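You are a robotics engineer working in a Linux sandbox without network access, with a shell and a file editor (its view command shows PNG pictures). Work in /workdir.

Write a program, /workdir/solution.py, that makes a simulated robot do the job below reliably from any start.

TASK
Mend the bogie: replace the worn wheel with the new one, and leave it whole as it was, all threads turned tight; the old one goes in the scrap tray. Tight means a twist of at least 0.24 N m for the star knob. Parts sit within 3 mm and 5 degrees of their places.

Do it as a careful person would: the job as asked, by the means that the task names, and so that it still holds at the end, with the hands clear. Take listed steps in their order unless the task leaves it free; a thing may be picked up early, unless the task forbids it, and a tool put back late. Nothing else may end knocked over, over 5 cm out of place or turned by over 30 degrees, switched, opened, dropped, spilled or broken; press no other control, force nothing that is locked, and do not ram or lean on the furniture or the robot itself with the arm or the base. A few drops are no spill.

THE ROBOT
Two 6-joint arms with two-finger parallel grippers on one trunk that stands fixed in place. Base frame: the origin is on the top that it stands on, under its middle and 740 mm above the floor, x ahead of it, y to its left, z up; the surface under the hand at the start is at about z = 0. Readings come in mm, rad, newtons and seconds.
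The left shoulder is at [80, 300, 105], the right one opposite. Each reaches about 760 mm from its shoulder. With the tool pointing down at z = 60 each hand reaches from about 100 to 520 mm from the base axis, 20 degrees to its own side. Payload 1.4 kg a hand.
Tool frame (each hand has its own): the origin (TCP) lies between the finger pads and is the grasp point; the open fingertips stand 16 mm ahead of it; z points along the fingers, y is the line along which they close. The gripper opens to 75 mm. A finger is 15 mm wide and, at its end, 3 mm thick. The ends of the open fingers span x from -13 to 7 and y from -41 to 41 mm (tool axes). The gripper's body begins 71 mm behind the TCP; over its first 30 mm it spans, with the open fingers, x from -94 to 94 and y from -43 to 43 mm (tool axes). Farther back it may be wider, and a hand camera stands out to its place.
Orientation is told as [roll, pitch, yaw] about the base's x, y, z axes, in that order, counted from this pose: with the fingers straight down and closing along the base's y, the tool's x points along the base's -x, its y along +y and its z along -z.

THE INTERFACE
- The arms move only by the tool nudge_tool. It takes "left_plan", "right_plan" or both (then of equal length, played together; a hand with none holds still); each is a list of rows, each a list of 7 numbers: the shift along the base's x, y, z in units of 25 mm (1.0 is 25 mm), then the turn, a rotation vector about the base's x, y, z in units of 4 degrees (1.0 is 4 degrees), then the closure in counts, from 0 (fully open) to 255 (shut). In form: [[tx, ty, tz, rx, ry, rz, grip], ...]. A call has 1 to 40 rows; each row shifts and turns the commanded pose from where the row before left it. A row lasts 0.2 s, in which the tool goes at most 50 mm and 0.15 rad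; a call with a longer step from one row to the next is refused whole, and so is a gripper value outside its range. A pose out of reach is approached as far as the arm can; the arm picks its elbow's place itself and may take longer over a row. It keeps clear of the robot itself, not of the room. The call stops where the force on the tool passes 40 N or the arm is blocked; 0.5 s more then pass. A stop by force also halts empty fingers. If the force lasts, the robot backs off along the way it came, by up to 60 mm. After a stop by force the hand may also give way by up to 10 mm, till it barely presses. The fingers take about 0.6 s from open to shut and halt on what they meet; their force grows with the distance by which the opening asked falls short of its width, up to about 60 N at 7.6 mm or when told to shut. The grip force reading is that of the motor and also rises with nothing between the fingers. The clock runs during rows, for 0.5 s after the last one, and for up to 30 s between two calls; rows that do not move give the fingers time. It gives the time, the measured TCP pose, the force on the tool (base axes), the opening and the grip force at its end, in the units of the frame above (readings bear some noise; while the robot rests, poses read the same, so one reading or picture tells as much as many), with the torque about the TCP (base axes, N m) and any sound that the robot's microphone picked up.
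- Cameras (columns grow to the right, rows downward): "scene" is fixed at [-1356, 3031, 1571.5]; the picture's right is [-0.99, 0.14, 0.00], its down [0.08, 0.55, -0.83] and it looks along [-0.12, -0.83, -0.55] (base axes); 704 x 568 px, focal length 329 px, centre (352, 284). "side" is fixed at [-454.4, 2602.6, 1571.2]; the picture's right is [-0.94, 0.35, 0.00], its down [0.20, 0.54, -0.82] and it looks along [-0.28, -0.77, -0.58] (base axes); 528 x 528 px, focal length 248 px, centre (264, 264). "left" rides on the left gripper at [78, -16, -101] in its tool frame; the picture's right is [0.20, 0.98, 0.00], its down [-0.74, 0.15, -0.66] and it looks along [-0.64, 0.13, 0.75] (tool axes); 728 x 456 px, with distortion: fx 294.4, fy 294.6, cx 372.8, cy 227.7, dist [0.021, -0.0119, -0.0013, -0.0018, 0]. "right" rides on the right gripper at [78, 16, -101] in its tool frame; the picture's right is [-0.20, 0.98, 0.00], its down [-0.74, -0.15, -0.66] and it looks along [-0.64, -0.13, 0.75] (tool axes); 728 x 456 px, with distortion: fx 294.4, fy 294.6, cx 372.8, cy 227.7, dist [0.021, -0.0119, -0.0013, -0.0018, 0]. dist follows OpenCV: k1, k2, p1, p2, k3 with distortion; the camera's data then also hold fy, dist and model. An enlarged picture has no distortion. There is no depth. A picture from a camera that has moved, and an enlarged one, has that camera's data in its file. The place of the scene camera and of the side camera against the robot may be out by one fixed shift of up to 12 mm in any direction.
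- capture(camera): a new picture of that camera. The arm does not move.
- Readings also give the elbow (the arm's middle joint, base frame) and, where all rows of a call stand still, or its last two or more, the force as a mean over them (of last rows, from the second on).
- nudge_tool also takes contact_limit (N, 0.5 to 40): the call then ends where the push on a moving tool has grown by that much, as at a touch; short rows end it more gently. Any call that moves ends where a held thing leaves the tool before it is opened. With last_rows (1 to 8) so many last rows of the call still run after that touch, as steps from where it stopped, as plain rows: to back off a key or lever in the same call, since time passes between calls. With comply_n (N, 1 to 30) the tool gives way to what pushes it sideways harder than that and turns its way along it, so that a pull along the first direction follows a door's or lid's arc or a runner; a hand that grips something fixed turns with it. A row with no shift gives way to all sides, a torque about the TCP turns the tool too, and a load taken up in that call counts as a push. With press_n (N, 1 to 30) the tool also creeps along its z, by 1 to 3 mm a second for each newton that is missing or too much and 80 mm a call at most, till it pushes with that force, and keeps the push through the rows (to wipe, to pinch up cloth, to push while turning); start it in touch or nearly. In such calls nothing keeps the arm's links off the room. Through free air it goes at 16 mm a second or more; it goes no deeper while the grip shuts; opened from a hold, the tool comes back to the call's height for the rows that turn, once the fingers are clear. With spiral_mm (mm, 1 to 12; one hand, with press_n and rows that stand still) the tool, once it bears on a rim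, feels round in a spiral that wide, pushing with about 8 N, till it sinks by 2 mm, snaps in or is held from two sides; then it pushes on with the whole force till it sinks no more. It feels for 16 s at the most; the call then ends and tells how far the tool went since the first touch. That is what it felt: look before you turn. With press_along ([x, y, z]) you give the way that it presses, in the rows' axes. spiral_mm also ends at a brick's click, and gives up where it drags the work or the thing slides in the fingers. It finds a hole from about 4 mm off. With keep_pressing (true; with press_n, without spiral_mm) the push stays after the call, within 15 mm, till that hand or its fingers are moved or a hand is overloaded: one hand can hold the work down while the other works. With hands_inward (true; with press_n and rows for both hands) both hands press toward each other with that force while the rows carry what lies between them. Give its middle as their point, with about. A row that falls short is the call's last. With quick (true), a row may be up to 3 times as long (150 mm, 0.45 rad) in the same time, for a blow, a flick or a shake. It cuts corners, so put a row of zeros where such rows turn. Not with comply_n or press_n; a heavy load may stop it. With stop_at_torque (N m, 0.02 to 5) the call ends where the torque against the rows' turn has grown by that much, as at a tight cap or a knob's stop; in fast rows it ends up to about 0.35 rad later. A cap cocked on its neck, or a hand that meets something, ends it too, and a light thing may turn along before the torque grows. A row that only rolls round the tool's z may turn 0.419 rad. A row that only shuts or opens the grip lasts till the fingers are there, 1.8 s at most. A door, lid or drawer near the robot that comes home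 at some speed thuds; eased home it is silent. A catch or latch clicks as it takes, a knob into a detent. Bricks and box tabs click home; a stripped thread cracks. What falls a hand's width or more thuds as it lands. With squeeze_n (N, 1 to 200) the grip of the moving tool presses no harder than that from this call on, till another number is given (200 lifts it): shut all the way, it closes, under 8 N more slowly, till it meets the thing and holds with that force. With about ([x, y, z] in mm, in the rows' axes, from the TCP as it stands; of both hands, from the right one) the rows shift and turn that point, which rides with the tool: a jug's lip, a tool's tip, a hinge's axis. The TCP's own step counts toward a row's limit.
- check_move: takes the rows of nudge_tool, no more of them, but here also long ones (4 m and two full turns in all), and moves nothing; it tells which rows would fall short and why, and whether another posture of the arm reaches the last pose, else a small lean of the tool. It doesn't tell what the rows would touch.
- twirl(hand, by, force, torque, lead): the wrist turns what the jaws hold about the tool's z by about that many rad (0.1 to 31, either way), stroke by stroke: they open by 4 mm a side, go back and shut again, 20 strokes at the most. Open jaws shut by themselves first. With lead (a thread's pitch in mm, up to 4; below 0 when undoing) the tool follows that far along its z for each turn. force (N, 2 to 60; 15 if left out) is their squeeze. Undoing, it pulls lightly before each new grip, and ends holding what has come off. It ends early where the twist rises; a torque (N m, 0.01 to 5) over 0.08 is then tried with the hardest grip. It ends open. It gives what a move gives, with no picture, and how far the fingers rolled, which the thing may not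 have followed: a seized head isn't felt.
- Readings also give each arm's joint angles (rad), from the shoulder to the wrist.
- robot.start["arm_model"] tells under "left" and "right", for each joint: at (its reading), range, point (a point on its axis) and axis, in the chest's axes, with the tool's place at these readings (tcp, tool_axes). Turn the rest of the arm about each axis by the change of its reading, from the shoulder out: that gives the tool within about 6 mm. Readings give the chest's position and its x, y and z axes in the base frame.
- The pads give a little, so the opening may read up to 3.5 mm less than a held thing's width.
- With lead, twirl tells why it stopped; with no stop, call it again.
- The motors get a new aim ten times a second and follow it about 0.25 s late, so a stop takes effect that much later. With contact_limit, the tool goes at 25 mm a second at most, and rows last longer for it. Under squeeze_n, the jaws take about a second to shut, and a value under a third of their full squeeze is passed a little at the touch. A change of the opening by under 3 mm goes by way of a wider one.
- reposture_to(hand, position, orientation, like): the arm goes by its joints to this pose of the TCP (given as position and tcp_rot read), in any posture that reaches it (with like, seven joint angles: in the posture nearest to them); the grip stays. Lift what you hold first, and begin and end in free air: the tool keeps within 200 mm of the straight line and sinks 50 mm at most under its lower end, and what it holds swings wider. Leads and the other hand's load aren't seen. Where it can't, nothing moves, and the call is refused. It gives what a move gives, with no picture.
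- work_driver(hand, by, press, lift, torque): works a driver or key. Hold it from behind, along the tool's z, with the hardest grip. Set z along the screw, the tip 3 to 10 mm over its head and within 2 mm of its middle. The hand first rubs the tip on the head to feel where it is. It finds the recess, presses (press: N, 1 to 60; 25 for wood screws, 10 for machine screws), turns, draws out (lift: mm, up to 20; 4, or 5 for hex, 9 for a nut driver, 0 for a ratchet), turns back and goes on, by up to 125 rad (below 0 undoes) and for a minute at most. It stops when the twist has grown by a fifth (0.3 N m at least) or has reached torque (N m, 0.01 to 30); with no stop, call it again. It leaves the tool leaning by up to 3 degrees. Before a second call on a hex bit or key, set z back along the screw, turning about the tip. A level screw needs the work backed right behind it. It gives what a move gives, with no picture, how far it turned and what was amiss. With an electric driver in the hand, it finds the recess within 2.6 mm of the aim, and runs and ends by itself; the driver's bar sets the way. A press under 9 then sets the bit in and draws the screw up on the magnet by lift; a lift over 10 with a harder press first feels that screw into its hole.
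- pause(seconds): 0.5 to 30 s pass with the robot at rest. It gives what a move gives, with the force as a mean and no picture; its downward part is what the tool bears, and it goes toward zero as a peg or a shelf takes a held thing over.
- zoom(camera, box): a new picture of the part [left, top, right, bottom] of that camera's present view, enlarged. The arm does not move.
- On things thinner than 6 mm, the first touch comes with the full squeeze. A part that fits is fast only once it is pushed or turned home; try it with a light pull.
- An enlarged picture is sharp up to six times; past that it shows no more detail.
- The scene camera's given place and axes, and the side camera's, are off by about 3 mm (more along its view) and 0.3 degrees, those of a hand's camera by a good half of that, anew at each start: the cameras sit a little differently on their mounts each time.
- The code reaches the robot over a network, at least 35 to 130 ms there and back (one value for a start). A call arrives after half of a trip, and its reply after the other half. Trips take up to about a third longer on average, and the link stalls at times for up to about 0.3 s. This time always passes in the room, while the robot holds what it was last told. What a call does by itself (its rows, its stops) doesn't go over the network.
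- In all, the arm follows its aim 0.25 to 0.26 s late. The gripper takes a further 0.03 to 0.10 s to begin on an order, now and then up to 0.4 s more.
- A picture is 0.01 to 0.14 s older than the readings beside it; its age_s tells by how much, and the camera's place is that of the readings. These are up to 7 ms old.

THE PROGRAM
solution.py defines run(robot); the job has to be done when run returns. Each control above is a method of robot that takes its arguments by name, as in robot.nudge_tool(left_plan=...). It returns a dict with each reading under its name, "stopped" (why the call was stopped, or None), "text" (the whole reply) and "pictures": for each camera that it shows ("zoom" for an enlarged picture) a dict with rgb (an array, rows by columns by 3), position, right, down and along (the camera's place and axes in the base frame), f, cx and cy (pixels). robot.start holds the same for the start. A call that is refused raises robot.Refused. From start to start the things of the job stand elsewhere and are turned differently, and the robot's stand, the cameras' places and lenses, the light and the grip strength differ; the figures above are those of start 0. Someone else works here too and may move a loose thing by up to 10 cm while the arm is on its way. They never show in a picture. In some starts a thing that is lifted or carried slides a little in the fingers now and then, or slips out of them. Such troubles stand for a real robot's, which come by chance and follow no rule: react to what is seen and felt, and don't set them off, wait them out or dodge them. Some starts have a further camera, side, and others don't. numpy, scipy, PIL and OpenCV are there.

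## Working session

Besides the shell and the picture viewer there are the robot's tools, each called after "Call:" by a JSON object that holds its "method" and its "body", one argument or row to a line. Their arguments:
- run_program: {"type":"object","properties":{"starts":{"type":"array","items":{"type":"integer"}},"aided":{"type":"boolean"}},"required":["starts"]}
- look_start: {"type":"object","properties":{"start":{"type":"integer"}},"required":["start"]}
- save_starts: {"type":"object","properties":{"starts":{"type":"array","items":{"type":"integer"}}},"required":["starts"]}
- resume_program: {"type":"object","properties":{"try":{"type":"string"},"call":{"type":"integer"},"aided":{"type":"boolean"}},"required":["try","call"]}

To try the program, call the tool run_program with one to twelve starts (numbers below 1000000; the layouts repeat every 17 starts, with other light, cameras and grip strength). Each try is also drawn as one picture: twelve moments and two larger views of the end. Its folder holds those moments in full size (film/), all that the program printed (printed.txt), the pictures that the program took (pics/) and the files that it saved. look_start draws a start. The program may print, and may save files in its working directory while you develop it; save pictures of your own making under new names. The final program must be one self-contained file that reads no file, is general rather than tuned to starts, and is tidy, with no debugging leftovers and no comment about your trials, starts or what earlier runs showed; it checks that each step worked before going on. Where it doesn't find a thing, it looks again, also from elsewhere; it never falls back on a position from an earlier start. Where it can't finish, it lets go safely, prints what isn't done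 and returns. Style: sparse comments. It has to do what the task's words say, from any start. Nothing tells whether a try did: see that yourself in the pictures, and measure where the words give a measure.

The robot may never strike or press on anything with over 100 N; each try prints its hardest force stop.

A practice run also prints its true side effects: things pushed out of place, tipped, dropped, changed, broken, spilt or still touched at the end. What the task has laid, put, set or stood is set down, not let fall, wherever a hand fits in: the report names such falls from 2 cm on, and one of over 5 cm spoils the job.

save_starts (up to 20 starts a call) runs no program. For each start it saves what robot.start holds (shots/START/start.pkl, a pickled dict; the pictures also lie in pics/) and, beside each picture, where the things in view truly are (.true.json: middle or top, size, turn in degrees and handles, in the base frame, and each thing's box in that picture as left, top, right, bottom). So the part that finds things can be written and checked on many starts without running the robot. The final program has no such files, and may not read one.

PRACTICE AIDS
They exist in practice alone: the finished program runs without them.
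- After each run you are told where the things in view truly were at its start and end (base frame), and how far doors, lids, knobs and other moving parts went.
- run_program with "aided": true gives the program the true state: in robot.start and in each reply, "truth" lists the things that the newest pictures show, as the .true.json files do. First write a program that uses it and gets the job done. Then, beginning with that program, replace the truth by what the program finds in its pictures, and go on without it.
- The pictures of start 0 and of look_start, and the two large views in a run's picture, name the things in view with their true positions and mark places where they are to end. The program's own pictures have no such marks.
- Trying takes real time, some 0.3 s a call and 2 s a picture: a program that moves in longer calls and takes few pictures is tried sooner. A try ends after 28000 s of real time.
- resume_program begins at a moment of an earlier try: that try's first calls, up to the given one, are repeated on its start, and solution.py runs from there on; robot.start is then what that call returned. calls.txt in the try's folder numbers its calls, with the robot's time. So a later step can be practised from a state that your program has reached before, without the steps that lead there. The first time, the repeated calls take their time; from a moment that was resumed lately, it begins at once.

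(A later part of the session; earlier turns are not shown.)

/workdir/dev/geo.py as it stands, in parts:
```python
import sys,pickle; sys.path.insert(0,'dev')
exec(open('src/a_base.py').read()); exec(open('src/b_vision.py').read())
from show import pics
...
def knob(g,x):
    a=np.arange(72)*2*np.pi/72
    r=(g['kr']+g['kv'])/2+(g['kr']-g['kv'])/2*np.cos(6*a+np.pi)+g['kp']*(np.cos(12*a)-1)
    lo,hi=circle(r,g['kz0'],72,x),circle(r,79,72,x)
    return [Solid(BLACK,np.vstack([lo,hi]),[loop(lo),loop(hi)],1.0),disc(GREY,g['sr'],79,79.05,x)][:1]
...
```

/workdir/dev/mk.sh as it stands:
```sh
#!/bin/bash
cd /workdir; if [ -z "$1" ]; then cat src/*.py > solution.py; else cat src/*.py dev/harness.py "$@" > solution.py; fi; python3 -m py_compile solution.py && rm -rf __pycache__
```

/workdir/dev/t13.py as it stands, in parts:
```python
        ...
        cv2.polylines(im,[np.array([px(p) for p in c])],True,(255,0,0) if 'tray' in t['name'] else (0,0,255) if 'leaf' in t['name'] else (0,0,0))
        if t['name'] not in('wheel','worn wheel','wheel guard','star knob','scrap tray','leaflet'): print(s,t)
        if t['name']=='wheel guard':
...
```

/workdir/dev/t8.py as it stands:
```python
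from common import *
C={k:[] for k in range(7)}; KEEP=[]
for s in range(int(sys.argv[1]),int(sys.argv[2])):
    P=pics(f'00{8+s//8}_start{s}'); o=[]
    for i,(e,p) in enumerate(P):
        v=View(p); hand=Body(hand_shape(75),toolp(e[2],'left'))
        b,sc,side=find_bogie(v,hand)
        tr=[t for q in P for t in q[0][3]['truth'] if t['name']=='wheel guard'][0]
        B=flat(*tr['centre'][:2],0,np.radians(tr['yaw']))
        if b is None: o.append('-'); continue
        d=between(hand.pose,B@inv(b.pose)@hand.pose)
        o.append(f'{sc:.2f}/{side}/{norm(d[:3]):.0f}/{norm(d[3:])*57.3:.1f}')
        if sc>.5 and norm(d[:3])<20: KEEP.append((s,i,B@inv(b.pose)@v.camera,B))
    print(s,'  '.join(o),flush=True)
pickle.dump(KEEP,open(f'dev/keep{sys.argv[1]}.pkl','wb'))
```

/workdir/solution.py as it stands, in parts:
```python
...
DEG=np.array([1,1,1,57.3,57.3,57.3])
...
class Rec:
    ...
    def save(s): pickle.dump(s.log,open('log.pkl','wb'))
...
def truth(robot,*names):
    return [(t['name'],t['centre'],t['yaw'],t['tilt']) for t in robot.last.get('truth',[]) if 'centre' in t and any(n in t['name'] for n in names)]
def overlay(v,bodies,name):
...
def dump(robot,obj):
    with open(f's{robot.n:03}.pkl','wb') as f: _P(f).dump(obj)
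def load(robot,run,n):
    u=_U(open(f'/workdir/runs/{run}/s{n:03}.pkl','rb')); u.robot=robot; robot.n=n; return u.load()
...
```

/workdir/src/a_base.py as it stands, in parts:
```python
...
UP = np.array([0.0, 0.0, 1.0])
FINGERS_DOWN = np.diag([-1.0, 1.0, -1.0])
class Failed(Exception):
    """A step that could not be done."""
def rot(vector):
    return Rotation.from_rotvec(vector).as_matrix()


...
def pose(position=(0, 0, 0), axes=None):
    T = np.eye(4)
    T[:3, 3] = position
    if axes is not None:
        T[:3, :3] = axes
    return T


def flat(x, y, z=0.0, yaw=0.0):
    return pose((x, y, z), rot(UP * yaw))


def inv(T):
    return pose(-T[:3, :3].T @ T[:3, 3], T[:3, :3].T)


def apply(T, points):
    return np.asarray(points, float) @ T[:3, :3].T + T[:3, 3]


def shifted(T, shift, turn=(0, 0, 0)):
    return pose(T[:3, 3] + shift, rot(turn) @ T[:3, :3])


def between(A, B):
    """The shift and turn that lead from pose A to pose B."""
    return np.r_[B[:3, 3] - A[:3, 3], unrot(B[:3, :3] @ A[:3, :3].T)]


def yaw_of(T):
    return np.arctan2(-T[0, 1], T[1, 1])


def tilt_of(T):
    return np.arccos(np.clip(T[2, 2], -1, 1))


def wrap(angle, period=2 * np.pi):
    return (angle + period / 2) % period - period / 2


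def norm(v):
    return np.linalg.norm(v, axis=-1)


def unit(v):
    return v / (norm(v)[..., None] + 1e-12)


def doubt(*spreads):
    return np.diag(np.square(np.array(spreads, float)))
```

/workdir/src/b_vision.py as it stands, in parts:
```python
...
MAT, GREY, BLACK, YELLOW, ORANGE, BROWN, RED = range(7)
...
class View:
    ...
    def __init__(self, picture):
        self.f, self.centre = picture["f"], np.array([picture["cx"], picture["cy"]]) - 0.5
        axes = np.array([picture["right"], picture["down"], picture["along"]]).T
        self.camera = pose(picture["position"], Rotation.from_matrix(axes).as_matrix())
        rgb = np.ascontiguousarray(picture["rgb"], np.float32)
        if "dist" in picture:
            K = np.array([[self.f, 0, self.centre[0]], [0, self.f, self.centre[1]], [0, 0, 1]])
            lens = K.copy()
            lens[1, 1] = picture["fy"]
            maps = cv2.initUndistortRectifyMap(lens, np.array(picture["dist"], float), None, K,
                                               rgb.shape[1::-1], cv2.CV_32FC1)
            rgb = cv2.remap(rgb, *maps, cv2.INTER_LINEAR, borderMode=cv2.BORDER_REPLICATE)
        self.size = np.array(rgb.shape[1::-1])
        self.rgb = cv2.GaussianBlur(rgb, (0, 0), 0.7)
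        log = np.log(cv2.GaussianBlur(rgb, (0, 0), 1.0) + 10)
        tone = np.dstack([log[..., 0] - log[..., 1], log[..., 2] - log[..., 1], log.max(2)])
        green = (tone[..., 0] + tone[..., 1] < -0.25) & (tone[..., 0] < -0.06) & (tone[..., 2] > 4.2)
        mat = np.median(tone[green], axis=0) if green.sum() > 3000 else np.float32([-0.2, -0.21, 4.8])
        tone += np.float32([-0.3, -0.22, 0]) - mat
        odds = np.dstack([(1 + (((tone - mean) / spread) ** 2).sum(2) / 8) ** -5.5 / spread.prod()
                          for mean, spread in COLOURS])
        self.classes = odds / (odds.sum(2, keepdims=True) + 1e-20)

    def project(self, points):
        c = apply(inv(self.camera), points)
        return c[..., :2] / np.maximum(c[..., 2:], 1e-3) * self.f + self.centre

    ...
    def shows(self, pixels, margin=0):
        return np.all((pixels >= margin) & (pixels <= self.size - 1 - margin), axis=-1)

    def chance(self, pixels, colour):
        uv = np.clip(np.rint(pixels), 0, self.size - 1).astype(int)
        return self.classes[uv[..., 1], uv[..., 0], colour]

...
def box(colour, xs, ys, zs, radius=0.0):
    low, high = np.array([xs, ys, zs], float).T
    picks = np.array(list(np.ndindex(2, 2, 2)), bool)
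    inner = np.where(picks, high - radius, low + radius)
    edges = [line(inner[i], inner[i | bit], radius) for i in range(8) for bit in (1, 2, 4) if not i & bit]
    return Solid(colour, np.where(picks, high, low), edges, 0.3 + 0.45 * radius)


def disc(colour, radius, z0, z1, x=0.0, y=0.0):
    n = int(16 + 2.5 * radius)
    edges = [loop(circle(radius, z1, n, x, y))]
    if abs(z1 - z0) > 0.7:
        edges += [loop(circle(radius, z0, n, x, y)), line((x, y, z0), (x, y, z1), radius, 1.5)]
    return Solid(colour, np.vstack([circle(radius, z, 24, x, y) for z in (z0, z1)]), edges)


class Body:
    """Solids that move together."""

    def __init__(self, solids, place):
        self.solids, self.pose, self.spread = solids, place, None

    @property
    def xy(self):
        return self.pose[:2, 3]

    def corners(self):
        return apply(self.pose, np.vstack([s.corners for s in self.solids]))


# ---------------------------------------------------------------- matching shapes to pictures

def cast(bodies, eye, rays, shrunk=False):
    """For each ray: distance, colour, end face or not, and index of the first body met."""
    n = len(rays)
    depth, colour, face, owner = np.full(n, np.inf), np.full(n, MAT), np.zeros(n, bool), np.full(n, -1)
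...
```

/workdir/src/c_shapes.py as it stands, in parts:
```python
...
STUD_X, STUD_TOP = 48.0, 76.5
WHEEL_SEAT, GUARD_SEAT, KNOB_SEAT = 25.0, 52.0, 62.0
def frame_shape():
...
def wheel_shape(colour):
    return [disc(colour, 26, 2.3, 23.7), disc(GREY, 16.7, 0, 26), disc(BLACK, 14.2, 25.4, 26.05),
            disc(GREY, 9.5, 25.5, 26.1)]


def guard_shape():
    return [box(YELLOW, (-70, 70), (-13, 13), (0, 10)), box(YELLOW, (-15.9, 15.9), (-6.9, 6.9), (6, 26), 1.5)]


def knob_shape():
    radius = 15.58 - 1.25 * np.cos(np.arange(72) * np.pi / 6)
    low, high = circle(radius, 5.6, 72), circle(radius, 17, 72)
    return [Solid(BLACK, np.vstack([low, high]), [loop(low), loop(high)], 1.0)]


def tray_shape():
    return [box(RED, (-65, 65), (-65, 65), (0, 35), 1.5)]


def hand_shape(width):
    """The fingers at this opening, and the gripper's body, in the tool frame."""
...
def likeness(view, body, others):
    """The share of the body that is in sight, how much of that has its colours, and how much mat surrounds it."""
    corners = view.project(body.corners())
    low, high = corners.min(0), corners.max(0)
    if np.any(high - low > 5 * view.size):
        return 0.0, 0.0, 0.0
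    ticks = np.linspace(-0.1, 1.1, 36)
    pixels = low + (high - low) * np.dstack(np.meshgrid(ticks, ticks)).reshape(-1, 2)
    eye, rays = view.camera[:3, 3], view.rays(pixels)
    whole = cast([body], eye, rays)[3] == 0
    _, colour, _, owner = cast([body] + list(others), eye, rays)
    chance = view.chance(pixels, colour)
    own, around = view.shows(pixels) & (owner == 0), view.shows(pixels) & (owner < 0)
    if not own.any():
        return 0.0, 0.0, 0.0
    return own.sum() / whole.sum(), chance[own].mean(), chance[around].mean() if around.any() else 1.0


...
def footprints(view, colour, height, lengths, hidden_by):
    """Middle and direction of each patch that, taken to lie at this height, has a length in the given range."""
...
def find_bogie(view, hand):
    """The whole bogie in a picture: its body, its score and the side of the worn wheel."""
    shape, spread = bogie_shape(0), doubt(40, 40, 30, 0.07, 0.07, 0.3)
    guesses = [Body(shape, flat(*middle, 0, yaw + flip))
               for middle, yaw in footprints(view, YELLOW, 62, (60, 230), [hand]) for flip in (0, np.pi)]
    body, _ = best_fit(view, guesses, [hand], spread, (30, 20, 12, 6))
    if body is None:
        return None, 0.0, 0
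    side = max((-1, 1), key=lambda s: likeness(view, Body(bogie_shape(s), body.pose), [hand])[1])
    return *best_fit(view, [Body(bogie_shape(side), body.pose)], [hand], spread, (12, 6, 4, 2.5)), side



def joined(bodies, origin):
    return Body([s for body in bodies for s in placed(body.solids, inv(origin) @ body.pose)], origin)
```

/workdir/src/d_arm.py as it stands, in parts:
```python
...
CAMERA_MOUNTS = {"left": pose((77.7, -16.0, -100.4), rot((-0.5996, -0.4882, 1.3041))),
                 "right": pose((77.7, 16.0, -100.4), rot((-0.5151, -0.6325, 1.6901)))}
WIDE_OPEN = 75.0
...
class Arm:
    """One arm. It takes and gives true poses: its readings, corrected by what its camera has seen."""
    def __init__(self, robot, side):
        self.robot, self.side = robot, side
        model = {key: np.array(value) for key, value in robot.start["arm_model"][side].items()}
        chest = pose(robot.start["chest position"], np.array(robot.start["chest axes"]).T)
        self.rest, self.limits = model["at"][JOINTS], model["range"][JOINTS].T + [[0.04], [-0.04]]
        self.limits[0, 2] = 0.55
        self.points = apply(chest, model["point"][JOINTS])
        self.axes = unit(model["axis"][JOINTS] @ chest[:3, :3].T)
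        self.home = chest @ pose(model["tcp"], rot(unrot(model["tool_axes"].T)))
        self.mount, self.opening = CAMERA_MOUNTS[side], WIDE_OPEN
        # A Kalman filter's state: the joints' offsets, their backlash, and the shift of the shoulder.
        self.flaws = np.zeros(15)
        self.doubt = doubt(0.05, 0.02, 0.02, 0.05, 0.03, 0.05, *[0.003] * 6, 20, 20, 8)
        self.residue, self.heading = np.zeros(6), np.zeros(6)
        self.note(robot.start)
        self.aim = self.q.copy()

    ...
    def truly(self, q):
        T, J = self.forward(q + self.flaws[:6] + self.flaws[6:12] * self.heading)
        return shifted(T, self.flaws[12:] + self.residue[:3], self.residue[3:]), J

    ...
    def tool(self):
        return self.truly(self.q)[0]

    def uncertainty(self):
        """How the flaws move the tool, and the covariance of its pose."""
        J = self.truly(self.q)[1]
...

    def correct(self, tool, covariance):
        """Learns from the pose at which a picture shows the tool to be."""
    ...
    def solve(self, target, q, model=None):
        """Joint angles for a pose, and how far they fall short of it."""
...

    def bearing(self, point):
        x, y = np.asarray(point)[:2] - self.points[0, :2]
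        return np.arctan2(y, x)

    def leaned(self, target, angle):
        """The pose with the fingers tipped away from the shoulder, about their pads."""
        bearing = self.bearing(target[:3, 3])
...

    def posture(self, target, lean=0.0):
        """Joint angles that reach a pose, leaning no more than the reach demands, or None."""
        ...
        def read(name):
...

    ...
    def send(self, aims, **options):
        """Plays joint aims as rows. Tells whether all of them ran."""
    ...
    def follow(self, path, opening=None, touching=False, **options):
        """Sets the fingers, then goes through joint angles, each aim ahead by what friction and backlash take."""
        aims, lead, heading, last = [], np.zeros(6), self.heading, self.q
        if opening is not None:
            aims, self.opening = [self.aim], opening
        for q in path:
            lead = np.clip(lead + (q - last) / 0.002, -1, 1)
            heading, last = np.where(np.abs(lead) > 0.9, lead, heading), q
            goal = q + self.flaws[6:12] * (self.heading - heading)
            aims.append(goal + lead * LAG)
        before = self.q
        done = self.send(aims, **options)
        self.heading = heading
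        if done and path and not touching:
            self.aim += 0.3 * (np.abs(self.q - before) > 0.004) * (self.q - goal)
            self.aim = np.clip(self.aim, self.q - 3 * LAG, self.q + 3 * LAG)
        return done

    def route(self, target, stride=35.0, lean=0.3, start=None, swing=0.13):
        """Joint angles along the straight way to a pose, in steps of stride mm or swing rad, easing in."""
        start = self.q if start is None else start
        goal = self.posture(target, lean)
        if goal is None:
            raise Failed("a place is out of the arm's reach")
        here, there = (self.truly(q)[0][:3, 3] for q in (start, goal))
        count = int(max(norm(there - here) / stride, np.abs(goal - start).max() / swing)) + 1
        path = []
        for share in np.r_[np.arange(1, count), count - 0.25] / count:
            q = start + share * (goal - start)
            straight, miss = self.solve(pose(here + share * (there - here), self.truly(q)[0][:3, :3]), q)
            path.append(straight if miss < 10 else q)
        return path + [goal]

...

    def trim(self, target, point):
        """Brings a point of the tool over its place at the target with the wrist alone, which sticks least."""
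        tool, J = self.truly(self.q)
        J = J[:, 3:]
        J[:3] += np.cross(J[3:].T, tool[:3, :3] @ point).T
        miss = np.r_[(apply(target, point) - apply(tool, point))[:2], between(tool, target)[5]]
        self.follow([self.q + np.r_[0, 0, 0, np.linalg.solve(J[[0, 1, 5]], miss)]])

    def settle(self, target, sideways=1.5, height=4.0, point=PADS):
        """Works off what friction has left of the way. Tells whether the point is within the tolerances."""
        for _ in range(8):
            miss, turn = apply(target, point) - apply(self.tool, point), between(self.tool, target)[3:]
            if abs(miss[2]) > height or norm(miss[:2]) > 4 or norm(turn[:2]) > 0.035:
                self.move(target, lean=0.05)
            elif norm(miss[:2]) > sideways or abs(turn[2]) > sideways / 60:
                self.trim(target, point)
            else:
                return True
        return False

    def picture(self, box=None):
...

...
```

```bash
cd /workdir
python3 - <<'EOF'
s=open('src/d_arm.py').read()
a=s.index("    def route(self"); b=s.index("    def trim(self")
s=s[:a]+'''    def route(self, targets, stride=35.0, swing=0.13):
        """Joint angles along straight ways through poses, in steps of stride mm or swing rad, easing in."""
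        path = [self.q]
        for target in targets:
            start, goal = path[-1], self.posture(target, lean=0.4)
            if goal is None:
                raise Failed("a place is out of the arm's reach")
            here, there = (self.truly(q)[0][:3, 3] for q in (start, goal))
            count = int(max(norm(there - here) / stride, np.abs(goal - start).max() / swing)) + 1
            for share in np.arange(1, count) / count:
                q = start + share * (goal - start)
                straight, miss = self.solve(pose(here + share * (there - here), self.truly(q)[0][:3, :3]), q)
                path.append(straight if miss < 10 else q)
            path.append(goal)
        return path[1:-1] + [0.25 * path[-2] + 0.75 * path[-1], path[-1]]

    def move(self, *targets, stride=35.0, **options):
        return self.follow(self.route(targets, stride, 0.36 if options.get("quick") else 0.13), **options)

'''+s[b:]
s=s.replace("self.move(target, lean=0.05)","self.move(target)")
s=s.replace('''        for _ in range(8):
            miss, turn =''','''        target = self.truly(self.route([target])[-1])[0] if self.posture(target) is None else target
        for _ in range(8):
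            miss, turn =''')
s=s.replace('''    def bearing(self, point):
        x, y = np.asarray(point)[:2] - self.points[0, :2]
''','''    @property
    def base(self):
        """The pose of the robot's base frame."""
        R = rot(self.axes[0] * self.flaws[0])
        return pose(self.flaws[12:] + self.points[0] - R @ self.points[0], R)

    @property
    def shoulder(self):
        return apply(self.base, self.points[0])[:2]

    def bearing(self, point):
        x, y = np.asarray(point)[:2] - self.shoulder
''')
s=s.replace("self.mount, self.opening = CAMERA_MOUNTS[side], WIDE_OPEN","self.mount, self.opening = CAMERA_MOUNTS[side], WIDE_OPEN\n        self.calibrated, self.held, self.hold = False, None, np.eye(4)")
s=s.replace('''        self.heading = heading
        if done and''','''        self.heading = heading
        if self.held:
            self.held.pose = self.tool @ self.hold
        if done and''')
open('src/d_arm.py','w').write(s)

s=open('src/a_base.py').read()
s=s.replace('''def inv(T):''','''def fingers_down(xy, z, yaw):
    return pose((*xy, z), rot(UP * yaw) @ FINGERS_DOWN)


def inv(T):''')
s=s.replace('''def between(A, B):''','''def raised(T, by):
    return shifted(T, UP * by)


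def between(A, B):''')
open('src/a_base.py','w').write(s)

s=open('src/c_shapes.py').read()
s=s.replace('''    return [box(RED, (-65, 65), (-65, 65), (0, 35), 1.5)]''','''    whole, walls = (-65, 65), ((-65, -61.5), (61.5, 65))
    return ([box(RED, whole, whole, (0, 4), 1.5)] + [box(RED, wall, (-62, 62), (0, 35), 1.5) for wall in walls]
            + [box(RED, (-62, 62), wall, (0, 35), 1.5) for wall in walls])


def robot_shape():
    """The trunk's post and the feet of both arms."""
    return [disc(GREY, 55, 0, 250), disc(BLACK, 50, 0, 150, 60, 300), disc(BLACK, 50, 0, 150, 60, -300)]''')
s=s.replace("how much of that has its colours, and how much mat surrounds it.","and how well it and its surroundings have the right colours.")
s=s.replace("view.shows(pixels) & (owner < 0)","view.shows(pixels) & (owner != 0)")
s=s.rstrip('\n')+'''


def hand_points(width):
    """Points all over the fingers, the gripper's body and the camera."""
    fingers = [np.linspace(s.corners[:4], s.corners[4:], 6).reshape(-1, 3) for s in hand_shape(width)[1:]]
    body = [(x, y, -71) for x in np.linspace(-94, 94, 9) for y in (-43, -15, 15, 43)]
    return np.vstack(fingers + [body, [(110, y, -100) for y in (-35, 0, 35)]])


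def clearance(points, bodies):
    """How near the points come to the bodies."""
    gaps = [np.inf]
    for body in bodies:
        local = apply(inv(body.pose), points)
        gaps += [(local @ s.planes[:, :3].T + s.planes[:, 3]).max(1).min() for s in body.solids]
    return min(gaps)

'''
open('src/c_shapes.py','w').write(s)
EOF
cat > src/e_job.py <<'EOF'

# ---------------------------------------------------------------- the job

NEAR_FINGERS, FINGERTIPS = [130, 0, 610, 300], [250, 130, 490, 280]
PITCH, THREAD = 1.25, 7.5
TIGHT = 0.55  # N m as read, which leaves room for the wrist's friction over the 0.24 N m asked


class Part(Body):
    """A loose thing. The fingers take it where it is `across` wide, with the TCP `grip` over its foot."""

    def __init__(self, name, solids, seat=None, across=0.0, grip=0.0):
        super().__init__(solids, seat)
        self.name, self.seat, self.across, self.grip = name, seat, across, grip
        self.points = np.vstack([s.edges[::4, :3] for s in solids])
        self.size = np.ptp(self.points, axis=0)
        self.round = across > 0.8 * self.size[0]

    def on_stud(self):
        return (self.seat is not None and norm(self.xy - self.seat[:2, 3]) < 4
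                and self.pose[2, 3] < STUD_TOP and tilt_of(self.pose) < 0.2)

    def over_seat(self):
        return self.pose[2, 3] - self.seat[2, 3]


class Job:
    def __init__(self, robot):
        self.arms = [Arm(robot, "left"), Arm(robot, "right")]
        self.arm = self.arms[0]
        self.fixed, self.parts = [], []
        self.trunk = Body(robot_shape(), np.eye(4))
        self.cells = np.mgrid[-100:800:10, -700:700:10, 0:1].reshape(3, -1).T.astype(float)
        self.bare = np.zeros(len(self.cells), bool)

    def things(self, but=None):
        return self.fixed + [part for part in self.parts if part is not but and part.pose is not None]

    # ------------------------------------------------------------ seeing

    def look(self, arm, box=None):
        """Takes a picture, and corrects the arm by where the bogie's frame is in it."""
        arm.residue = np.zeros(6)
        view, origin = arm.picture(box), pose(arm.tool[:3, 3])
        anchors = [body for body in self.things() if body in self.fixed or not arm.calibrated and body.on_stud()]
        if anchors:
            bogie, others = joined(anchors, origin), [body for body in self.things() if body not in anchors]
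            reaches = (12, 6, 4, 2.5) if arm.calibrated else (30, 20, 12, 6, 3)
            if track(view, bogie, others + [arm.hand()], arm.uncertainty()[1], reaches) > 0.5:
                arm.correct(origin @ inv(bogie.pose) @ arm.tool, bogie.spread)
                view.camera, view.anchored = arm.tool @ arm.mount, True
        if arm.held:
            arm.held.pose = arm.tool @ arm.hold
        if arm.calibrated:
            pixels = view.project(self.cells)
            self.bare |= view.shows(pixels) & (view.chance(pixels, MAT) > 0.7)
        return view

    def confirm(self, arm, view, part, spread):
        """Moves a part to where the picture shows it, if that is near where it is thought to be."""
        body, score = best_fit(view, [Body(part.solids, part.pose)], self.things(part) + [arm.hand()],
                               spread, (24, 12, 6, 4, 2.5))
        if score > 0.35:
            part.pose = body.pose
        return score > 0.35

    def find(self, arm, view, part):
        """Looks for a part all over a picture."""
        others, guesses = self.things(part) + [arm.hand(), self.trunk], []
        last_yaw = 0.0 if part.pose is None else yaw_of(part.pose)
        for middle, yaw in footprints(view, part.solids[0].colour, 0.6 * part.size[2],
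                                      (0.5 * part.size[0], 2.2 * part.size[0]), others):
            guesses.append(Body(part.solids, flat(*middle, 0, last_yaw + wrap(yaw - last_yaw, np.pi))))
        body, score = best_fit(view, guesses, others, doubt(20, 20, 3, 0.02, 0.02, 0.4), (20, 12, 6, 4, 2.5))
        if score > 0.35:
            part.pose = body.pose
        return score > 0.35

    def outward(self, arm, bearing, reach, z, spin=0.0):
        return fingers_down(arm.shoulder + reach * np.array([np.cos(bearing), np.sin(bearing)]), z, bearing + spin)

    def lookouts(self, arm):
        """Poses near the shoulder from which the hand's camera sees the table."""
        bearings = np.array([-0.2, -1.0, -1.6, 0.6]) * np.sign(arm.shoulder[1])
        return ([arm.leaned(self.outward(arm, b, 194, 230), 0.4) for b in bearings]
                + [self.outward(arm, b, 160, 150) for b in bearings[[3, 0, 1, 2]]])

    def over_bogie(self, arm):
        middle = self.fixed[0].xy
        reach = min(norm(middle - arm.shoulder) - 10, 340)
        return [self.outward(arm, arm.bearing(middle) - 0.12 * spin, reach, 130, spin) for spin in (0, 1.2, -1.2)]

    def retire(self, arm):
        self.travel(arm, self.outward(arm, 0.5 * np.sign(arm.shoulder[1]), 170, 145))

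    def ready(self, arm):
        """Gets the other arm out of the way, and calibrates this one if it is new to the work."""
        for other in self.arms:
            if other is not arm and other.calibrated and abs(other.tool[1, 3]) < abs(other.shoulder[1]):
                self.retire(other)
        if arm.calibrated:
            return
        if arm is not self.arm:
            self.unfold(arm)
        sightings = 0
        for target in self.over_bogie(arm):
            self.travel(arm, target)
            sightings += self.look(arm).anchored
        arm.calibrated = True
        if not sightings:
            raise Failed(f"the {arm.side} hand doesn't see the bogie")

    def unfold(self, arm):
        """Draws the hand in from its start, and learns from the fingertips how its camera sits."""
        arm.move(self.outward(arm, 0, 180, 155))
        for bearing in (0.6, -1.2, 0):
            arm.move(self.outward(arm, bearing * np.sign(arm.shoulder[1]), 170, 155))
            view, hand = arm.picture(FINGERTIPS), arm.hand()
            if track(view, hand, [], doubt(1.6, 1.6, 1.6, 0.003, 0.003, 0.003), (24, 16, 8, 4, 2.5)) > 0.55:
                arm.mount = inv(hand.pose) @ view.camera
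                return

    def find_bogie(self):
        arm = self.arm
        self.unfold(arm)
        for target in self.lookouts(arm):
            arm.move(target)
            body, score, side = find_bogie(arm.picture(), arm.hand())
            if score > 0.45:
                break
        else:
            raise Failed("the bogie isn't to be seen")
        # The readings err mostly by a turn about the TCP, so the bogie is levelled about that point.
        level = shifted(arm.tool, (0, 0, 0), np.cross(body.pose[:3, 2], UP)) @ inv(arm.tool) @ body.pose
        B = flat(*level[:2, 3], 0, yaw_of(level))
        arm.correct(B @ inv(body.pose) @ arm.tool, doubt(4, 4, 4, 0.015, 0.015, 0.015))
        self.fixed = [Body(frame_shape(), B), Body(wheel_shape(ORANGE), B @ flat(-side * STUD_X, 0, WHEEL_SEAT))]
        axle = B @ flat(side * STUD_X, 0, WHEEL_SEAT)
        self.worn = Part("worn wheel", wheel_shape(BROWN), axle, 52, 26)
        self.new = Part("new wheel", wheel_shape(ORANGE), axle, 52, 26)
        self.guard = Part("guard", guard_shape(), B @ flat(0, 0, GUARD_SEAT), 32, 31)
        self.knobs = [Part(name, knob_shape(), B @ flat(s * STUD_X, 0, KNOB_SEAT), 34, 22)
                      for name, s in (("right knob", 1), ("left knob", -1))]
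        self.tray = Part("scrap tray", tray_shape())
        self.new.pose = None
        self.parts = [self.worn, self.new, self.guard, self.tray] + self.knobs
        self.ready(arm)
        self.trunk.pose = arm.base

    def search(self, *parts):
        """Looks for parts from where the hand is, then from all round, then with the other hand."""
        missing = list(parts)
        for arm in self.arms:
            self.ready(arm)
            for target in [None] + self.lookouts(arm) + self.over_bogie(arm):
                if target is not None:
                    self.travel(arm, target)
                view = self.look(arm)
                missing = [part for part in missing if not self.find(arm, view, part)]
                if not missing:
                    return
        raise Failed(f"the {missing[0].name} isn't to be found")

    def check_hold(self, arm):
        if abs(arm.width - arm.held.across) > 6:
            part, arm.held = arm.held, None
            raise Failed(f"the {part.name} isn't in the fingers")

    def inspect_hold(self, arm):
        """Measures how the part lies in the fingers."""
        self.check_hold(arm)
        if not self.confirm(arm, self.look(arm, NEAR_FINGERS), arm.held, doubt(4, 4, 4, 0.08, 0.08, 0.2)):
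            raise Failed(f"the {arm.held.name} isn't seen in the fingers")
        arm.hold = inv(arm.tool) @ arm.held.pose

    # ------------------------------------------------------------ moving things

    def bulk(self, arm, opening):
        points = hand_points(opening)
        return np.vstack([points, apply(arm.hold, arm.held.points)]) if arm.held else points

    def travel(self, arm, target):
        """Takes the hand to a pose, rising over the things on the way."""
        points, things = self.bulk(arm, arm.width), self.things(arm.held)
        poses = [arm.tool] + [arm.truly(q)[0] for q in arm.route([target], 25, 0.25)]
        heights = np.array([T[2, 3] for T in poses])
        needed = heights.copy()
        for i, T in enumerate(poses):
            while clearance(apply(raised(T, needed[i] - heights[i]), points), things) < 9:
                needed[i] += 4
        lifted = np.pad(np.where(needed > heights, needed, 0), 1)
        needed = np.max([heights, lifted[:-2], lifted[1:-1], lifted[2:]], axis=0)
        needed = np.minimum(np.maximum.accumulate(needed), np.maximum.accumulate(needed[::-1])[::-1])
        arrived = arm.move(*map(raised, poses, needed - heights), target, quick=arm.held is None)
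        if arm.held:
            self.check_hold(arm)
        if not arrived:
            raise Failed("the arm was stopped on its way")

    def easiest(self, arm, choices, part):
        """Of (cost, pose) choices for the tool, the cheapest that is in reach and keeps the hand clear."""
        points, things = self.bulk(arm, part.across + 14), self.things(part) + [self.trunk]
        gaps = [clearance(apply(T, points), things) for _, T in choices]
        costs = [cost + 8 * max(0, 14 - gap) for (cost, _), gap in zip(choices, gaps)]
        for i in np.argsort(costs):
            if gaps[i] > 0 and arm.posture(choices[i][1], lean=0.04) is not None:
                return choices[i][1]
        return None

    def grasp(self, arm, part, leans=(0, 0.1)):
        """The best pose from which an arm can take a part, or None."""
        bearing = arm.bearing(part.xy)
        if part.round:
            yaws = [(10 * abs(spin), bearing + spin) for spin in np.linspace(-1.8, 1.8, 13)]
        else:
            yaws = [(0, yaw_of(part.pose) + np.pi / 2), (60, yaw_of(part.pose) - np.pi / 2)]
        upright = [(cost, fingers_down(part.xy, part.pose[2, 3] + part.grip, yaw) @ pose((2, 0, 0))) for cost, yaw in yaws]
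        return self.easiest(arm, [(cost * (1 + 20 * lean) + 300 * lean, arm.leaned(T, lean))
                                  for cost, T in upright for lean in leans], part)

    def lean_for(self, arm, part, place):
        """How far the fingers must lean to bring a part to a place."""
        for lean in np.arange(0, 1, 0.1):
            spins = (0, 1.6) if lean == 0 else (0,)
            poses = [fingers_down(place[:2], place[2] + part.grip, arm.bearing(place) + spin) for spin in spins]
            if any(arm.posture(arm.leaned(T, lean)) is not None for T in poses):
                return lean
        raise Failed(f"the place for the {part.name} is out of reach")

    def approach(self, arm, part):
        """Brings the open hand just over a part, following it if it has been moved."""
        for _ in range(5):
            grasp, before = self.grasp(arm, part, (0, 0.1, 0.2, 0.3)), part.pose
            if grasp is None:
                raise Failed(f"the {part.name} can't be taken where it lies")
            self.travel(arm, raised(grasp, 30))
            if not self.confirm(arm, self.look(arm, NEAR_FINGERS), part, doubt(8, 8, 2, 0.02, 0.02, 0.3)):
                self.search(part)
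            elif norm(between(before, part.pose)[:3]) < 12:
                return
        raise Failed(f"the {part.name} isn't where it was seen")

    def reach_down(self, arm, part, grasp, *way, **options):
        """Brings the open fingers down on both sides of a part."""
        arm.move(*way, raised(grasp, 10), grasp, opening=part.across + 14, **options)
        if norm(between(grasp, arm.tool)[:3]) > 9 or not arm.settle(grasp, 2.5, 3):
            raise Failed(f"the fingers don't get round the {part.name}")

    def pick(self, arm, part, lean=0.0):
        self.approach(arm, part)
        grasp = self.grasp(arm, part, lean + np.array([0, 0.1, 0.2, 0.3]))
        if grasp is None:
            raise Failed(f"the {part.name} can't be taken where it lies")
        self.reach_down(arm, part, grasp, raised(grasp, 25))
        arm.follow([arm.q], opening=0)
        self.lift(arm, part)

    def lift(self, arm, part):
        """Lifts what the fingers have shut on clear of the table or its stud."""
        arm.held, arm.hold = part, inv(arm.tool) @ part.pose
        self.check_hold(arm)
        arm.move(raised(arm.tool, STUD_TOP + 11 - part.pose[2, 3] if part.on_stud() else 16), stride=8)
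        self.inspect_hold(arm)

    def release(self, arm):
        """Opens, rises, and tells whether the part is seen to have stayed."""
        part, arm.held = arm.held, None
        arm.move(raised(arm.tool, max(30, STUD_TOP + 28 - arm.tool[2, 3] if part.on_stud() else 0)),
                 stride=15, opening=part.across + 14)
        return self.confirm(arm, self.look(arm, NEAR_FINGERS), part, doubt(4, 4, 3, 0.03, 0.03, 0.2))

    def set_down(self, arm, target):
        part, place = arm.held, target @ arm.hold
        self.travel(arm, raised(target, 14))
        self.inspect_hold(arm)
        target = shifted(target, place[:3, 3] - (target @ arm.hold)[:3, 3])
        arm.move(raised(target, -3), stride=5, touching=True)
        if not self.release(arm):
            raise Failed(f"the {part.name} isn't where it was set down")

    def free_spot(self, arm, near, room=32):
        """A pose that sets the held part on bare mat near a point, with room around it and in the working arm's reach."""
        part, choices = arm.held, []
        things = self.things(part) + [self.trunk]
        spots = self.cells[self.bare & (apply(inv(self.fixed[0].pose), self.cells)[:, 1] < -40)]
        for one in (arm, self.arm):
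            spots = spots[np.abs(norm(spots[:, :2] - one.shoulder) - 270) < 115]
        for spot in spots[np.argsort(norm(spots[:, :2] - near))]:
            swing = wrap(arm.bearing(spot) - yaw_of(arm.tool))
            for turn in [swing, swing - 0.9, swing + 0.9] if part.round else [0, swing]:
                place = flat(*spot, yaw_of(part.pose) + turn)
                under = np.all(np.abs(apply(inv(place), self.cells)) < part.size / 2 + 10, axis=1)
                if self.bare[under].all() and clearance(apply(place, part.points), things) > room:
                    choices.append((norm(spot[:2] - near) + 15 * abs(turn - swing * part.round), place @ inv(arm.hold)))
            if len(choices) > 200:
                break
        target = self.easiest(arm, choices, part)
        if target is None:
            raise Failed(f"there is no room to set the {part.name} down")
        return target

    # ------------------------------------------------------------ the knobs' threads

    def on_knob(self, knob, spin, lift=0.0):
        xy = knob.seat[:2, 3]
        return fingers_down(xy, knob.pose[2, 3] + knob.grip + lift, self.arm.bearing(xy) + spin) @ pose((2, 0, 0))

    def spin(self, knob):
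        return wrap(yaw_of(self.arm.tool) - self.arm.bearing(knob.xy))

    def stroke_end(self, knob, way):
        """The farthest that the hand can spin on a knob, one way or the other."""
        for spin in way * np.arange(2.2, 0.5, -0.04):
            if self.arm.posture(self.on_knob(knob, spin + 0.03 * way), lean=0.1) is not None:
                return spin
        raise Failed(f"the {knob.name} is out of reach")

    def regrip(self, knob, spin):
        """Opens, swings back over the knob and comes down on it again."""
        way = [self.on_knob(knob, s, 20) for s in (self.spin(knob), spin)]
        self.reach_down(self.arm, knob, self.on_knob(knob, spin), *way, quick=True)

    def turn(self, knob, spin, lean_on=0.0, pull=0.0, **options):
        """Shuts on the knob and turns it along its thread, aiming lean_on mm too low, and pull mm up at the end."""
        arm, start = self.arm, self.spin(knob)
        spins = np.linspace(start, spin, int(abs(spin - start) / 0.33) + 2)[1:]
        way = [self.on_knob(knob, s, (s - start) * PITCH / (2 * np.pi) - lean_on) for s in spins]
        done = arm.move(*way, raised(way[-1], pull), opening=0 if arm.opening else None, touching=True, **options)
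        if abs(arm.width - knob.across) > 6:
            raise Failed(f"the fingers have lost the {knob.name}")
        turned = self.spin(knob) - start
        rise = np.clip(turned * PITCH / (2 * np.pi), -knob.over_seat(), THREAD - knob.over_seat())
        knob.pose = knob.pose @ flat(0, 0, rise, turned)
        return done

    def gauge(self, knob):
        """Measures from above how high a knob stands on its stud."""
        self.travel(self.arm, self.on_knob(knob, np.clip(self.spin(knob), -1.2, 1.2), 25))
        if not self.confirm(self.arm, self.look(self.arm, NEAR_FINGERS), knob, doubt(1, 1, 4, 0.02, 0.02, 0.5)):
            raise Failed(f"the {knob.name} isn't seen on its stud")
        knob.pose = flat(*knob.seat[:2, 3], max(knob.pose[2, 3], KNOB_SEAT), yaw_of(knob.pose))

    def unscrew(self, knob):
        self.gauge(knob)
        first, last = self.stroke_end(knob, -1), self.stroke_end(knob, 1)
        for _ in range(20):
            self.regrip(knob, first)
            before = self.arm.tool[2, 3]
            self.turn(knob, last, pull=9, quick=True)
            rise = self.arm.tool[2, 3] - before
            if rise > 5:
                knob.pose = flat(*knob.xy, min(knob.pose[2, 3] + rise, STUD_TOP - 1), yaw_of(knob.pose))
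                return self.lift(self.arm, knob)
        raise Failed(f"the {knob.name} doesn't come off")

    def tighten(self, knob):
        arm = self.arm
        self.fit(knob)
        self.gauge(knob)
        first, last = self.stroke_end(knob, 1), self.stroke_end(knob, -1)
        for _ in range(20):
            self.regrip(knob, first)
            if self.turn(knob, last, lean_on=1.5, quick=bool(knob.over_seat() > 1.2), stop_at_torque=0.25):
                continue
            while arm.torque[2] < TIGHT and self.spin(knob) > last + 0.2:
                arm.send([arm.aim + arm.posture(self.on_knob(knob, self.spin(knob) - 0.1), 0.4)
                          - arm.posture(self.on_knob(knob, self.spin(knob)), 0.4)])
            if arm.torque[2] >= TIGHT:
                arm.follow([arm.q])
                arm.move(raised(arm.tool, 25), opening=knob.across + 14)
                self.gauge(knob)
                if knob.over_seat() > 2:
                    raise Failed(f"the {knob.name} binds before it is home")
                return
        raise Failed(f"the {knob.name} doesn't come tight")

    # ------------------------------------------------------------ the steps

    def take(self, part, lean=0.0):
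        """Gets a part into the working hand; the other one first brings it over if it lies too far."""
        arm, helper = self.arms
        if arm.held is part:
            return
        if part in self.knobs and part.on_stud():
            return self.unscrew(part)
        reaches = [norm(part.xy - one.shoulder) for one in self.arms]
        if not part.on_stud() and reaches[0] > max(420, reaches[1]):
            self.ready(helper)
            self.pick(helper, part)
            self.set_down(helper, self.free_spot(helper, part.xy, 45))
        self.ready(arm)
        self.pick(arm, part, lean)

    def lay_aside(self, part):
        if self.arm.held is part or clearance(apply(part.pose, part.points), self.fixed) < 5 or part.pose[2, 3] > 10:
            self.take(part)
            self.set_down(self.arm, self.free_spot(self.arm, part.xy))

    def in_tray(self, part):
        x, y, z = apply(inv(self.tray.pose) @ part.pose, part.points.mean(0))
        return max(abs(x), abs(y)) < 50 and z < 35

    def scrap(self, part):
        arm, tray = self.arm, self.tray
        if self.in_tray(part) and not arm.held:
            return
        self.take(part, self.lean_for(arm, part, np.r_[tray.xy + 20 * unit(arm.shoulder - tray.xy), 10]))
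        for _ in range(4):
            swing, before = arm.bearing(tray.xy) - yaw_of(arm.tool), tray.pose
            target = self.easiest(arm, [(np.hypot(x, y) + 15 * abs(spin),
                                         flat(*apply(tray.pose, (x, y, 4)), yaw_of(part.pose) + swing + spin) @ inv(arm.hold))
                                        for x in (-26, -13, 0, 13, 26) for y in (-26, -13, 0, 13, 26)
                                        for spin in np.linspace(-1.6, 1.6, 9)], part)
            if target is None:
                raise Failed("the scrap tray is out of reach")
            self.travel(arm, raised(target, 45))
            if not self.confirm(arm, self.look(arm), tray, doubt(12, 12, 3, 0.01, 0.01, 0.1)):
                self.search(tray)
            elif norm(between(before, tray.pose)[:3]) < 5:
                self.set_down(arm, target)
                break
        if arm.held or not self.in_tray(part):
            raise Failed(f"the {part.name} isn't in the tray")

    def fit(self, part):
        """Slides a part down over its stud or studs."""
        arm = self.arm
        depth = THREAD if part in self.knobs else 0.0
        if not arm.held and part.on_stud() and part.over_seat() < depth + 2.5:
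            return
        self.take(part)
        over = raised(part.seat, STUD_TOP + 6 - part.seat[2, 3])
        if part.round:
            start = yaw_of(part.pose) - yaw_of(part.seat) + arm.bearing(over[:3, 3]) - yaw_of(arm.tool)
            turns = [(10 * abs(spin - 0.3), start + spin) for spin in np.linspace(-2, 2, 21)]
        else:
            turns = [(0, 0), (60, np.pi)]
        choices = [(cost + 400 * lean, arm.leaned(over @ flat(0, 0, 0, turn) @ inv(arm.hold), lean))
                   for cost, turn in turns for lean in (0, 0.05, 0.1)]
        target = self.easiest(arm, choices, part)
        if target is None:
            raise Failed(f"the {part.name} can't be brought over its place")
        over = flat(*over[:3, 3], yaw_of(target @ arm.hold))
        self.travel(arm, raised(target, 5))
        for _ in range(5):
            arm.settle(over @ inv(arm.hold), 0.5, 3, arm.hold[:3, 3])
            self.inspect_hold(arm)
            miss = between(over, part.pose)
            if norm(miss[:2]) < 0.8 and abs(miss[2]) < 4 and (part.round or abs(miss[5]) < 0.012):
                break
        else:
            raise Failed(f"the {part.name} doesn't come to rest over its place")
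        target = shifted(arm.tool, -miss[:3])
        for z, slack in ((STUD_TOP - 8, 5), (part.seat[2, 3] + depth - 3, 5.5)):
            arm.move(raised(target, z - over[2, 3]), stride=5, touching=True)
            if part.pose[2, 3] > z + slack:
                raise Failed(f"the {part.name} doesn't go down over its stud")
        if not (self.release(arm) and part.on_stud() and part.over_seat() < depth + 2.5):
            raise Failed(f"the {part.name} doesn't sit in its place")

    def back_off(self, arm):
        """Gets the hand clear after a mishap, keeping what it holds."""
        if arm.held:
            self.lift(arm, arm.held)
        elif arm.tool[2, 3] < 115:
            arm.move(raised(arm.tool, 115 - arm.tool[2, 3]), stride=15, opening=min(WIDE_OPEN, max(arm.width + 14, 48)))

    def attempt(self, step, part):
        trouble = None
        for _ in range(6):
            try:
                if trouble:
                    for arm in self.arms:
                        self.back_off(arm)
                    if not self.arm.held and not part.on_stud():
                        self.search(part)
                return step(part)
            except Failed as error:
                trouble = error
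                print(f"trouble: {error}")
        raise trouble

    def steps(self):
        return ([(self.lay_aside, part, f"take off the {part.name}") for part in self.knobs + [self.guard]]
                + [(self.scrap, self.worn, "put the worn wheel in the scrap tray")]
                + [(self.fit, part, f"fit the {part.name}") for part in (self.new, self.guard)]
                + [(self.tighten, knob, f"screw the {knob.name} tight") for knob in self.knobs])


def run(robot):
    job = Job(robot)
    job.find_bogie()
    job.search(job.new, job.tray)
    for step, part, _ in job.steps():
        job.attempt(step, part)
    job.retire(job.arm)
EOF
sed -i 's/        self.size = np.array(rgb.shape\[1::-1\])/        self.size, self.anchored = np.array(rgb.shape[1::-1]), False/' src/b_vision.py
cat > dev/full.py <<'EOF'

RESUME=None
_track=track; _best=best_fit; R=None; CUR={}
def track(view,body,others,spread,reaches=(16,8,4,2.5)):
    sh=_track(view,body,others,spread,reaches); body.share=sh
    if CUR.get('n')!=R.n: CUR.update(n=R.n,b=[])
    CUR['b'].append(body); overlay(view,CUR['b'],f'o{R.n:03}.jpg'); return sh
def note(*a):
    with open('trace.txt','a') as f: print(R.n,*a,file=f)
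def best_fit(*a):
    b,sc=_best(*a); CUR['score']=(round(float(sc),2),round(float(getattr(b,'share',0)),2),len(a[1])); return b,sc
def pz(T): return f'{T[:3,3].round(1)} yaw {np.degrees(yaw_of(T)):.1f} tilt {np.degrees(tilt_of(T)):.1f}' if T is not None else None
def wrapm(cls,name,after):
    f=getattr(cls,name)
    def g(s,*a,**k):
        pre=(R.n,a[0].tool if a and isinstance(a[0],Arm) else None); r=f(s,*a,**k); after(s,r,pre,*a,**k); return r
    setattr(cls,name,g)
def near(p): return [t[1:] for t in truth(R,p.name.split()[-1]) if p.pose is None or norm(t[1][:2]-p.xy)<45]
wrapm(Job,'look',lambda s,r,pre,arm,box=None: note('look',arm.side[0],r.anchored,round(getattr(CUR['b'][-1],'share',0),2),(between(pre[1],arm.tool)*DEG).round(1)))
wrapm(Job,'confirm',lambda s,r,pre,arm,v,p,*a: note('  confirm',p.name,r,CUR['score'],pz(p.pose),near(p)))
wrapm(Job,'find',lambda s,r,pre,arm,v,p,*a: note('  find',p.name,r,CUR['score'],pz(p.pose),near(p)))
wrapm(Job,'turn',lambda s,r,pre,k,*a,**kw: note('turn',r,R.last['clock'],'over',round(k.over_seat(),2),'spin',round(s.spin(k),2),(between(s.on_knob(k,s.spin(k)),s.arm.tool)*DEG).round(1),s.arm.force,s.arm.torque[2],s.arm.width,near(k)))
wrapm(Arm,'settle',lambda s,r,pre,T,*a,**k: R.n>pre[0] and note('  settle',r,R.n-pre[0],(between(T,s.tool)*DEG).round(1)))
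def run(robot):
    global R
    R=robot=Rec(robot); t0=time.time(); job=None
    try:
        if RESUME: job,first=load(robot,*RESUME)
        else:
            job=Job(robot); job.find_bogie(); note('flaws',job.arm.flaws*np.r_[[1000]*12,1,1,1]); job.search(job.new,job.tray); first=0
        for i,(step,part,words) in enumerate(job.steps()):
            if i<first: continue
            dump(robot,(job,i)); note('STEP',words); job.attempt(step,part)
        print('done')
    except Failed as e: print('FAILED',e,robot.n)
    finally:
        robot.save(); print('real',round(time.time()-t0),'cpu',round(time.process_time()))
    job.arm.held=None; job.back_off(job.arm); job.retire(job.arm)
_print=print
def print(*a,**k):
    _print(*a,**k)
    if 'file' not in k: note('PRINT',*a)
EOF
dev/mk.sh dev/full.py; cp solution.py /tmp/s.py; (OMP_NUM_THREADS=1 python3 dev/t8.py 0 8 > /tmp/a.txt & OMP_NUM_THREADS=1 python3 dev/t8.py 8 16 > /tmp/b.txt; wait; cat /tmp/a.txt /tmp/b.txt)
```

```text
0 -  0.44/1/5/3.9  0.48/1/11/3.6  -  0.19/1/18/4.0  0.63/1/11/3.6  0.67/1/4/3.8  -
1 -  0.72/1/4/2.9  0.23/1/6/3.2  -  -  0.67/1/7/3.4  0.69/1/3/3.2  0.42/1/2/3.2
2 -  0.63/1/4/1.4  0.64/1/2/1.4  -  0.55/1/5/1.1  -  -  -
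3 -  0.65/1/3/4.6  0.64/1/8/4.5  -  0.25/1/14/3.8  0.11/1/357/40.4  0.54/1/2/4.9  -
4 0.13/1/724/37.4  0.76/1/5/1.0  0.69/1/5/0.8  -  0.38/1/7/0.8  0.70/1/5/0.8  0.68/1/3/1.1  0.13/-1/590/179.6
5 -  0.70/1/2/3.1  0.69/1/6/3.5  0.18/1/10/4.1  0.56/1/9/4.2  0.66/1/5/3.7  0.63/1/2/3.2  -
6 0.06/1/605/175.3  0.67/1/3/3.0  0.66/1/7/2.9  0.18/1/6/3.3  0.45/1/10/2.1  -  0.57/1/2/2.8  -
7 -  0.72/1/2/3.3  0.70/1/2/3.3  0.04/1/36/3.5  0.49/1/6/3.0  -  0.64/1/3/3.2  -
8 -  0.75/1/10/2.9  0.70/1/15/3.2  -  -  0.01/1/60/10.8  -  -
9 -  0.53/1/4/2.2  0.44/1/8/1.7  -  0.19/1/12/2.8  0.62/1/8/2.1  0.11/1/24/2.2  -
10 -  0.75/1/6/2.0  0.72/1/5/2.2  0.12/1/5/2.3  0.49/1/4/2.0  0.65/1/5/1.9  0.65/1/6/2.0  -
11 0.04/1/367/137.1  0.72/1/8/5.2  0.52/1/10/5.0  -  -  0.63/1/10/4.8  0.63/1/7/4.9  0.48/1/7/4.8
12 0.13/-1/639/36.8  0.69/1/10/3.8  0.65/1/14/3.7  -  0.08/1/33/7.9  0.61/1/13/3.8  0.61/1/6/3.7  0.09/-1/495/40.1
13 -  -  0.30/1/13/4.4  -  0.32/1/22/3.7  0.67/1/14/4.5  0.72/1/4/4.5  -
14 -  0.67/1/11/4.5  0.26/1/21/4.2  -  -  0.55/1/18/4.5  0.57/1/6/4.5  0.39/1/12/4.2
15 -  0.73/1/11/4.4  0.46/1/20/4.3  -  -  0.60/1/20/4.3  0.67/1/6/4.6  0.11/1/485/130.8
```

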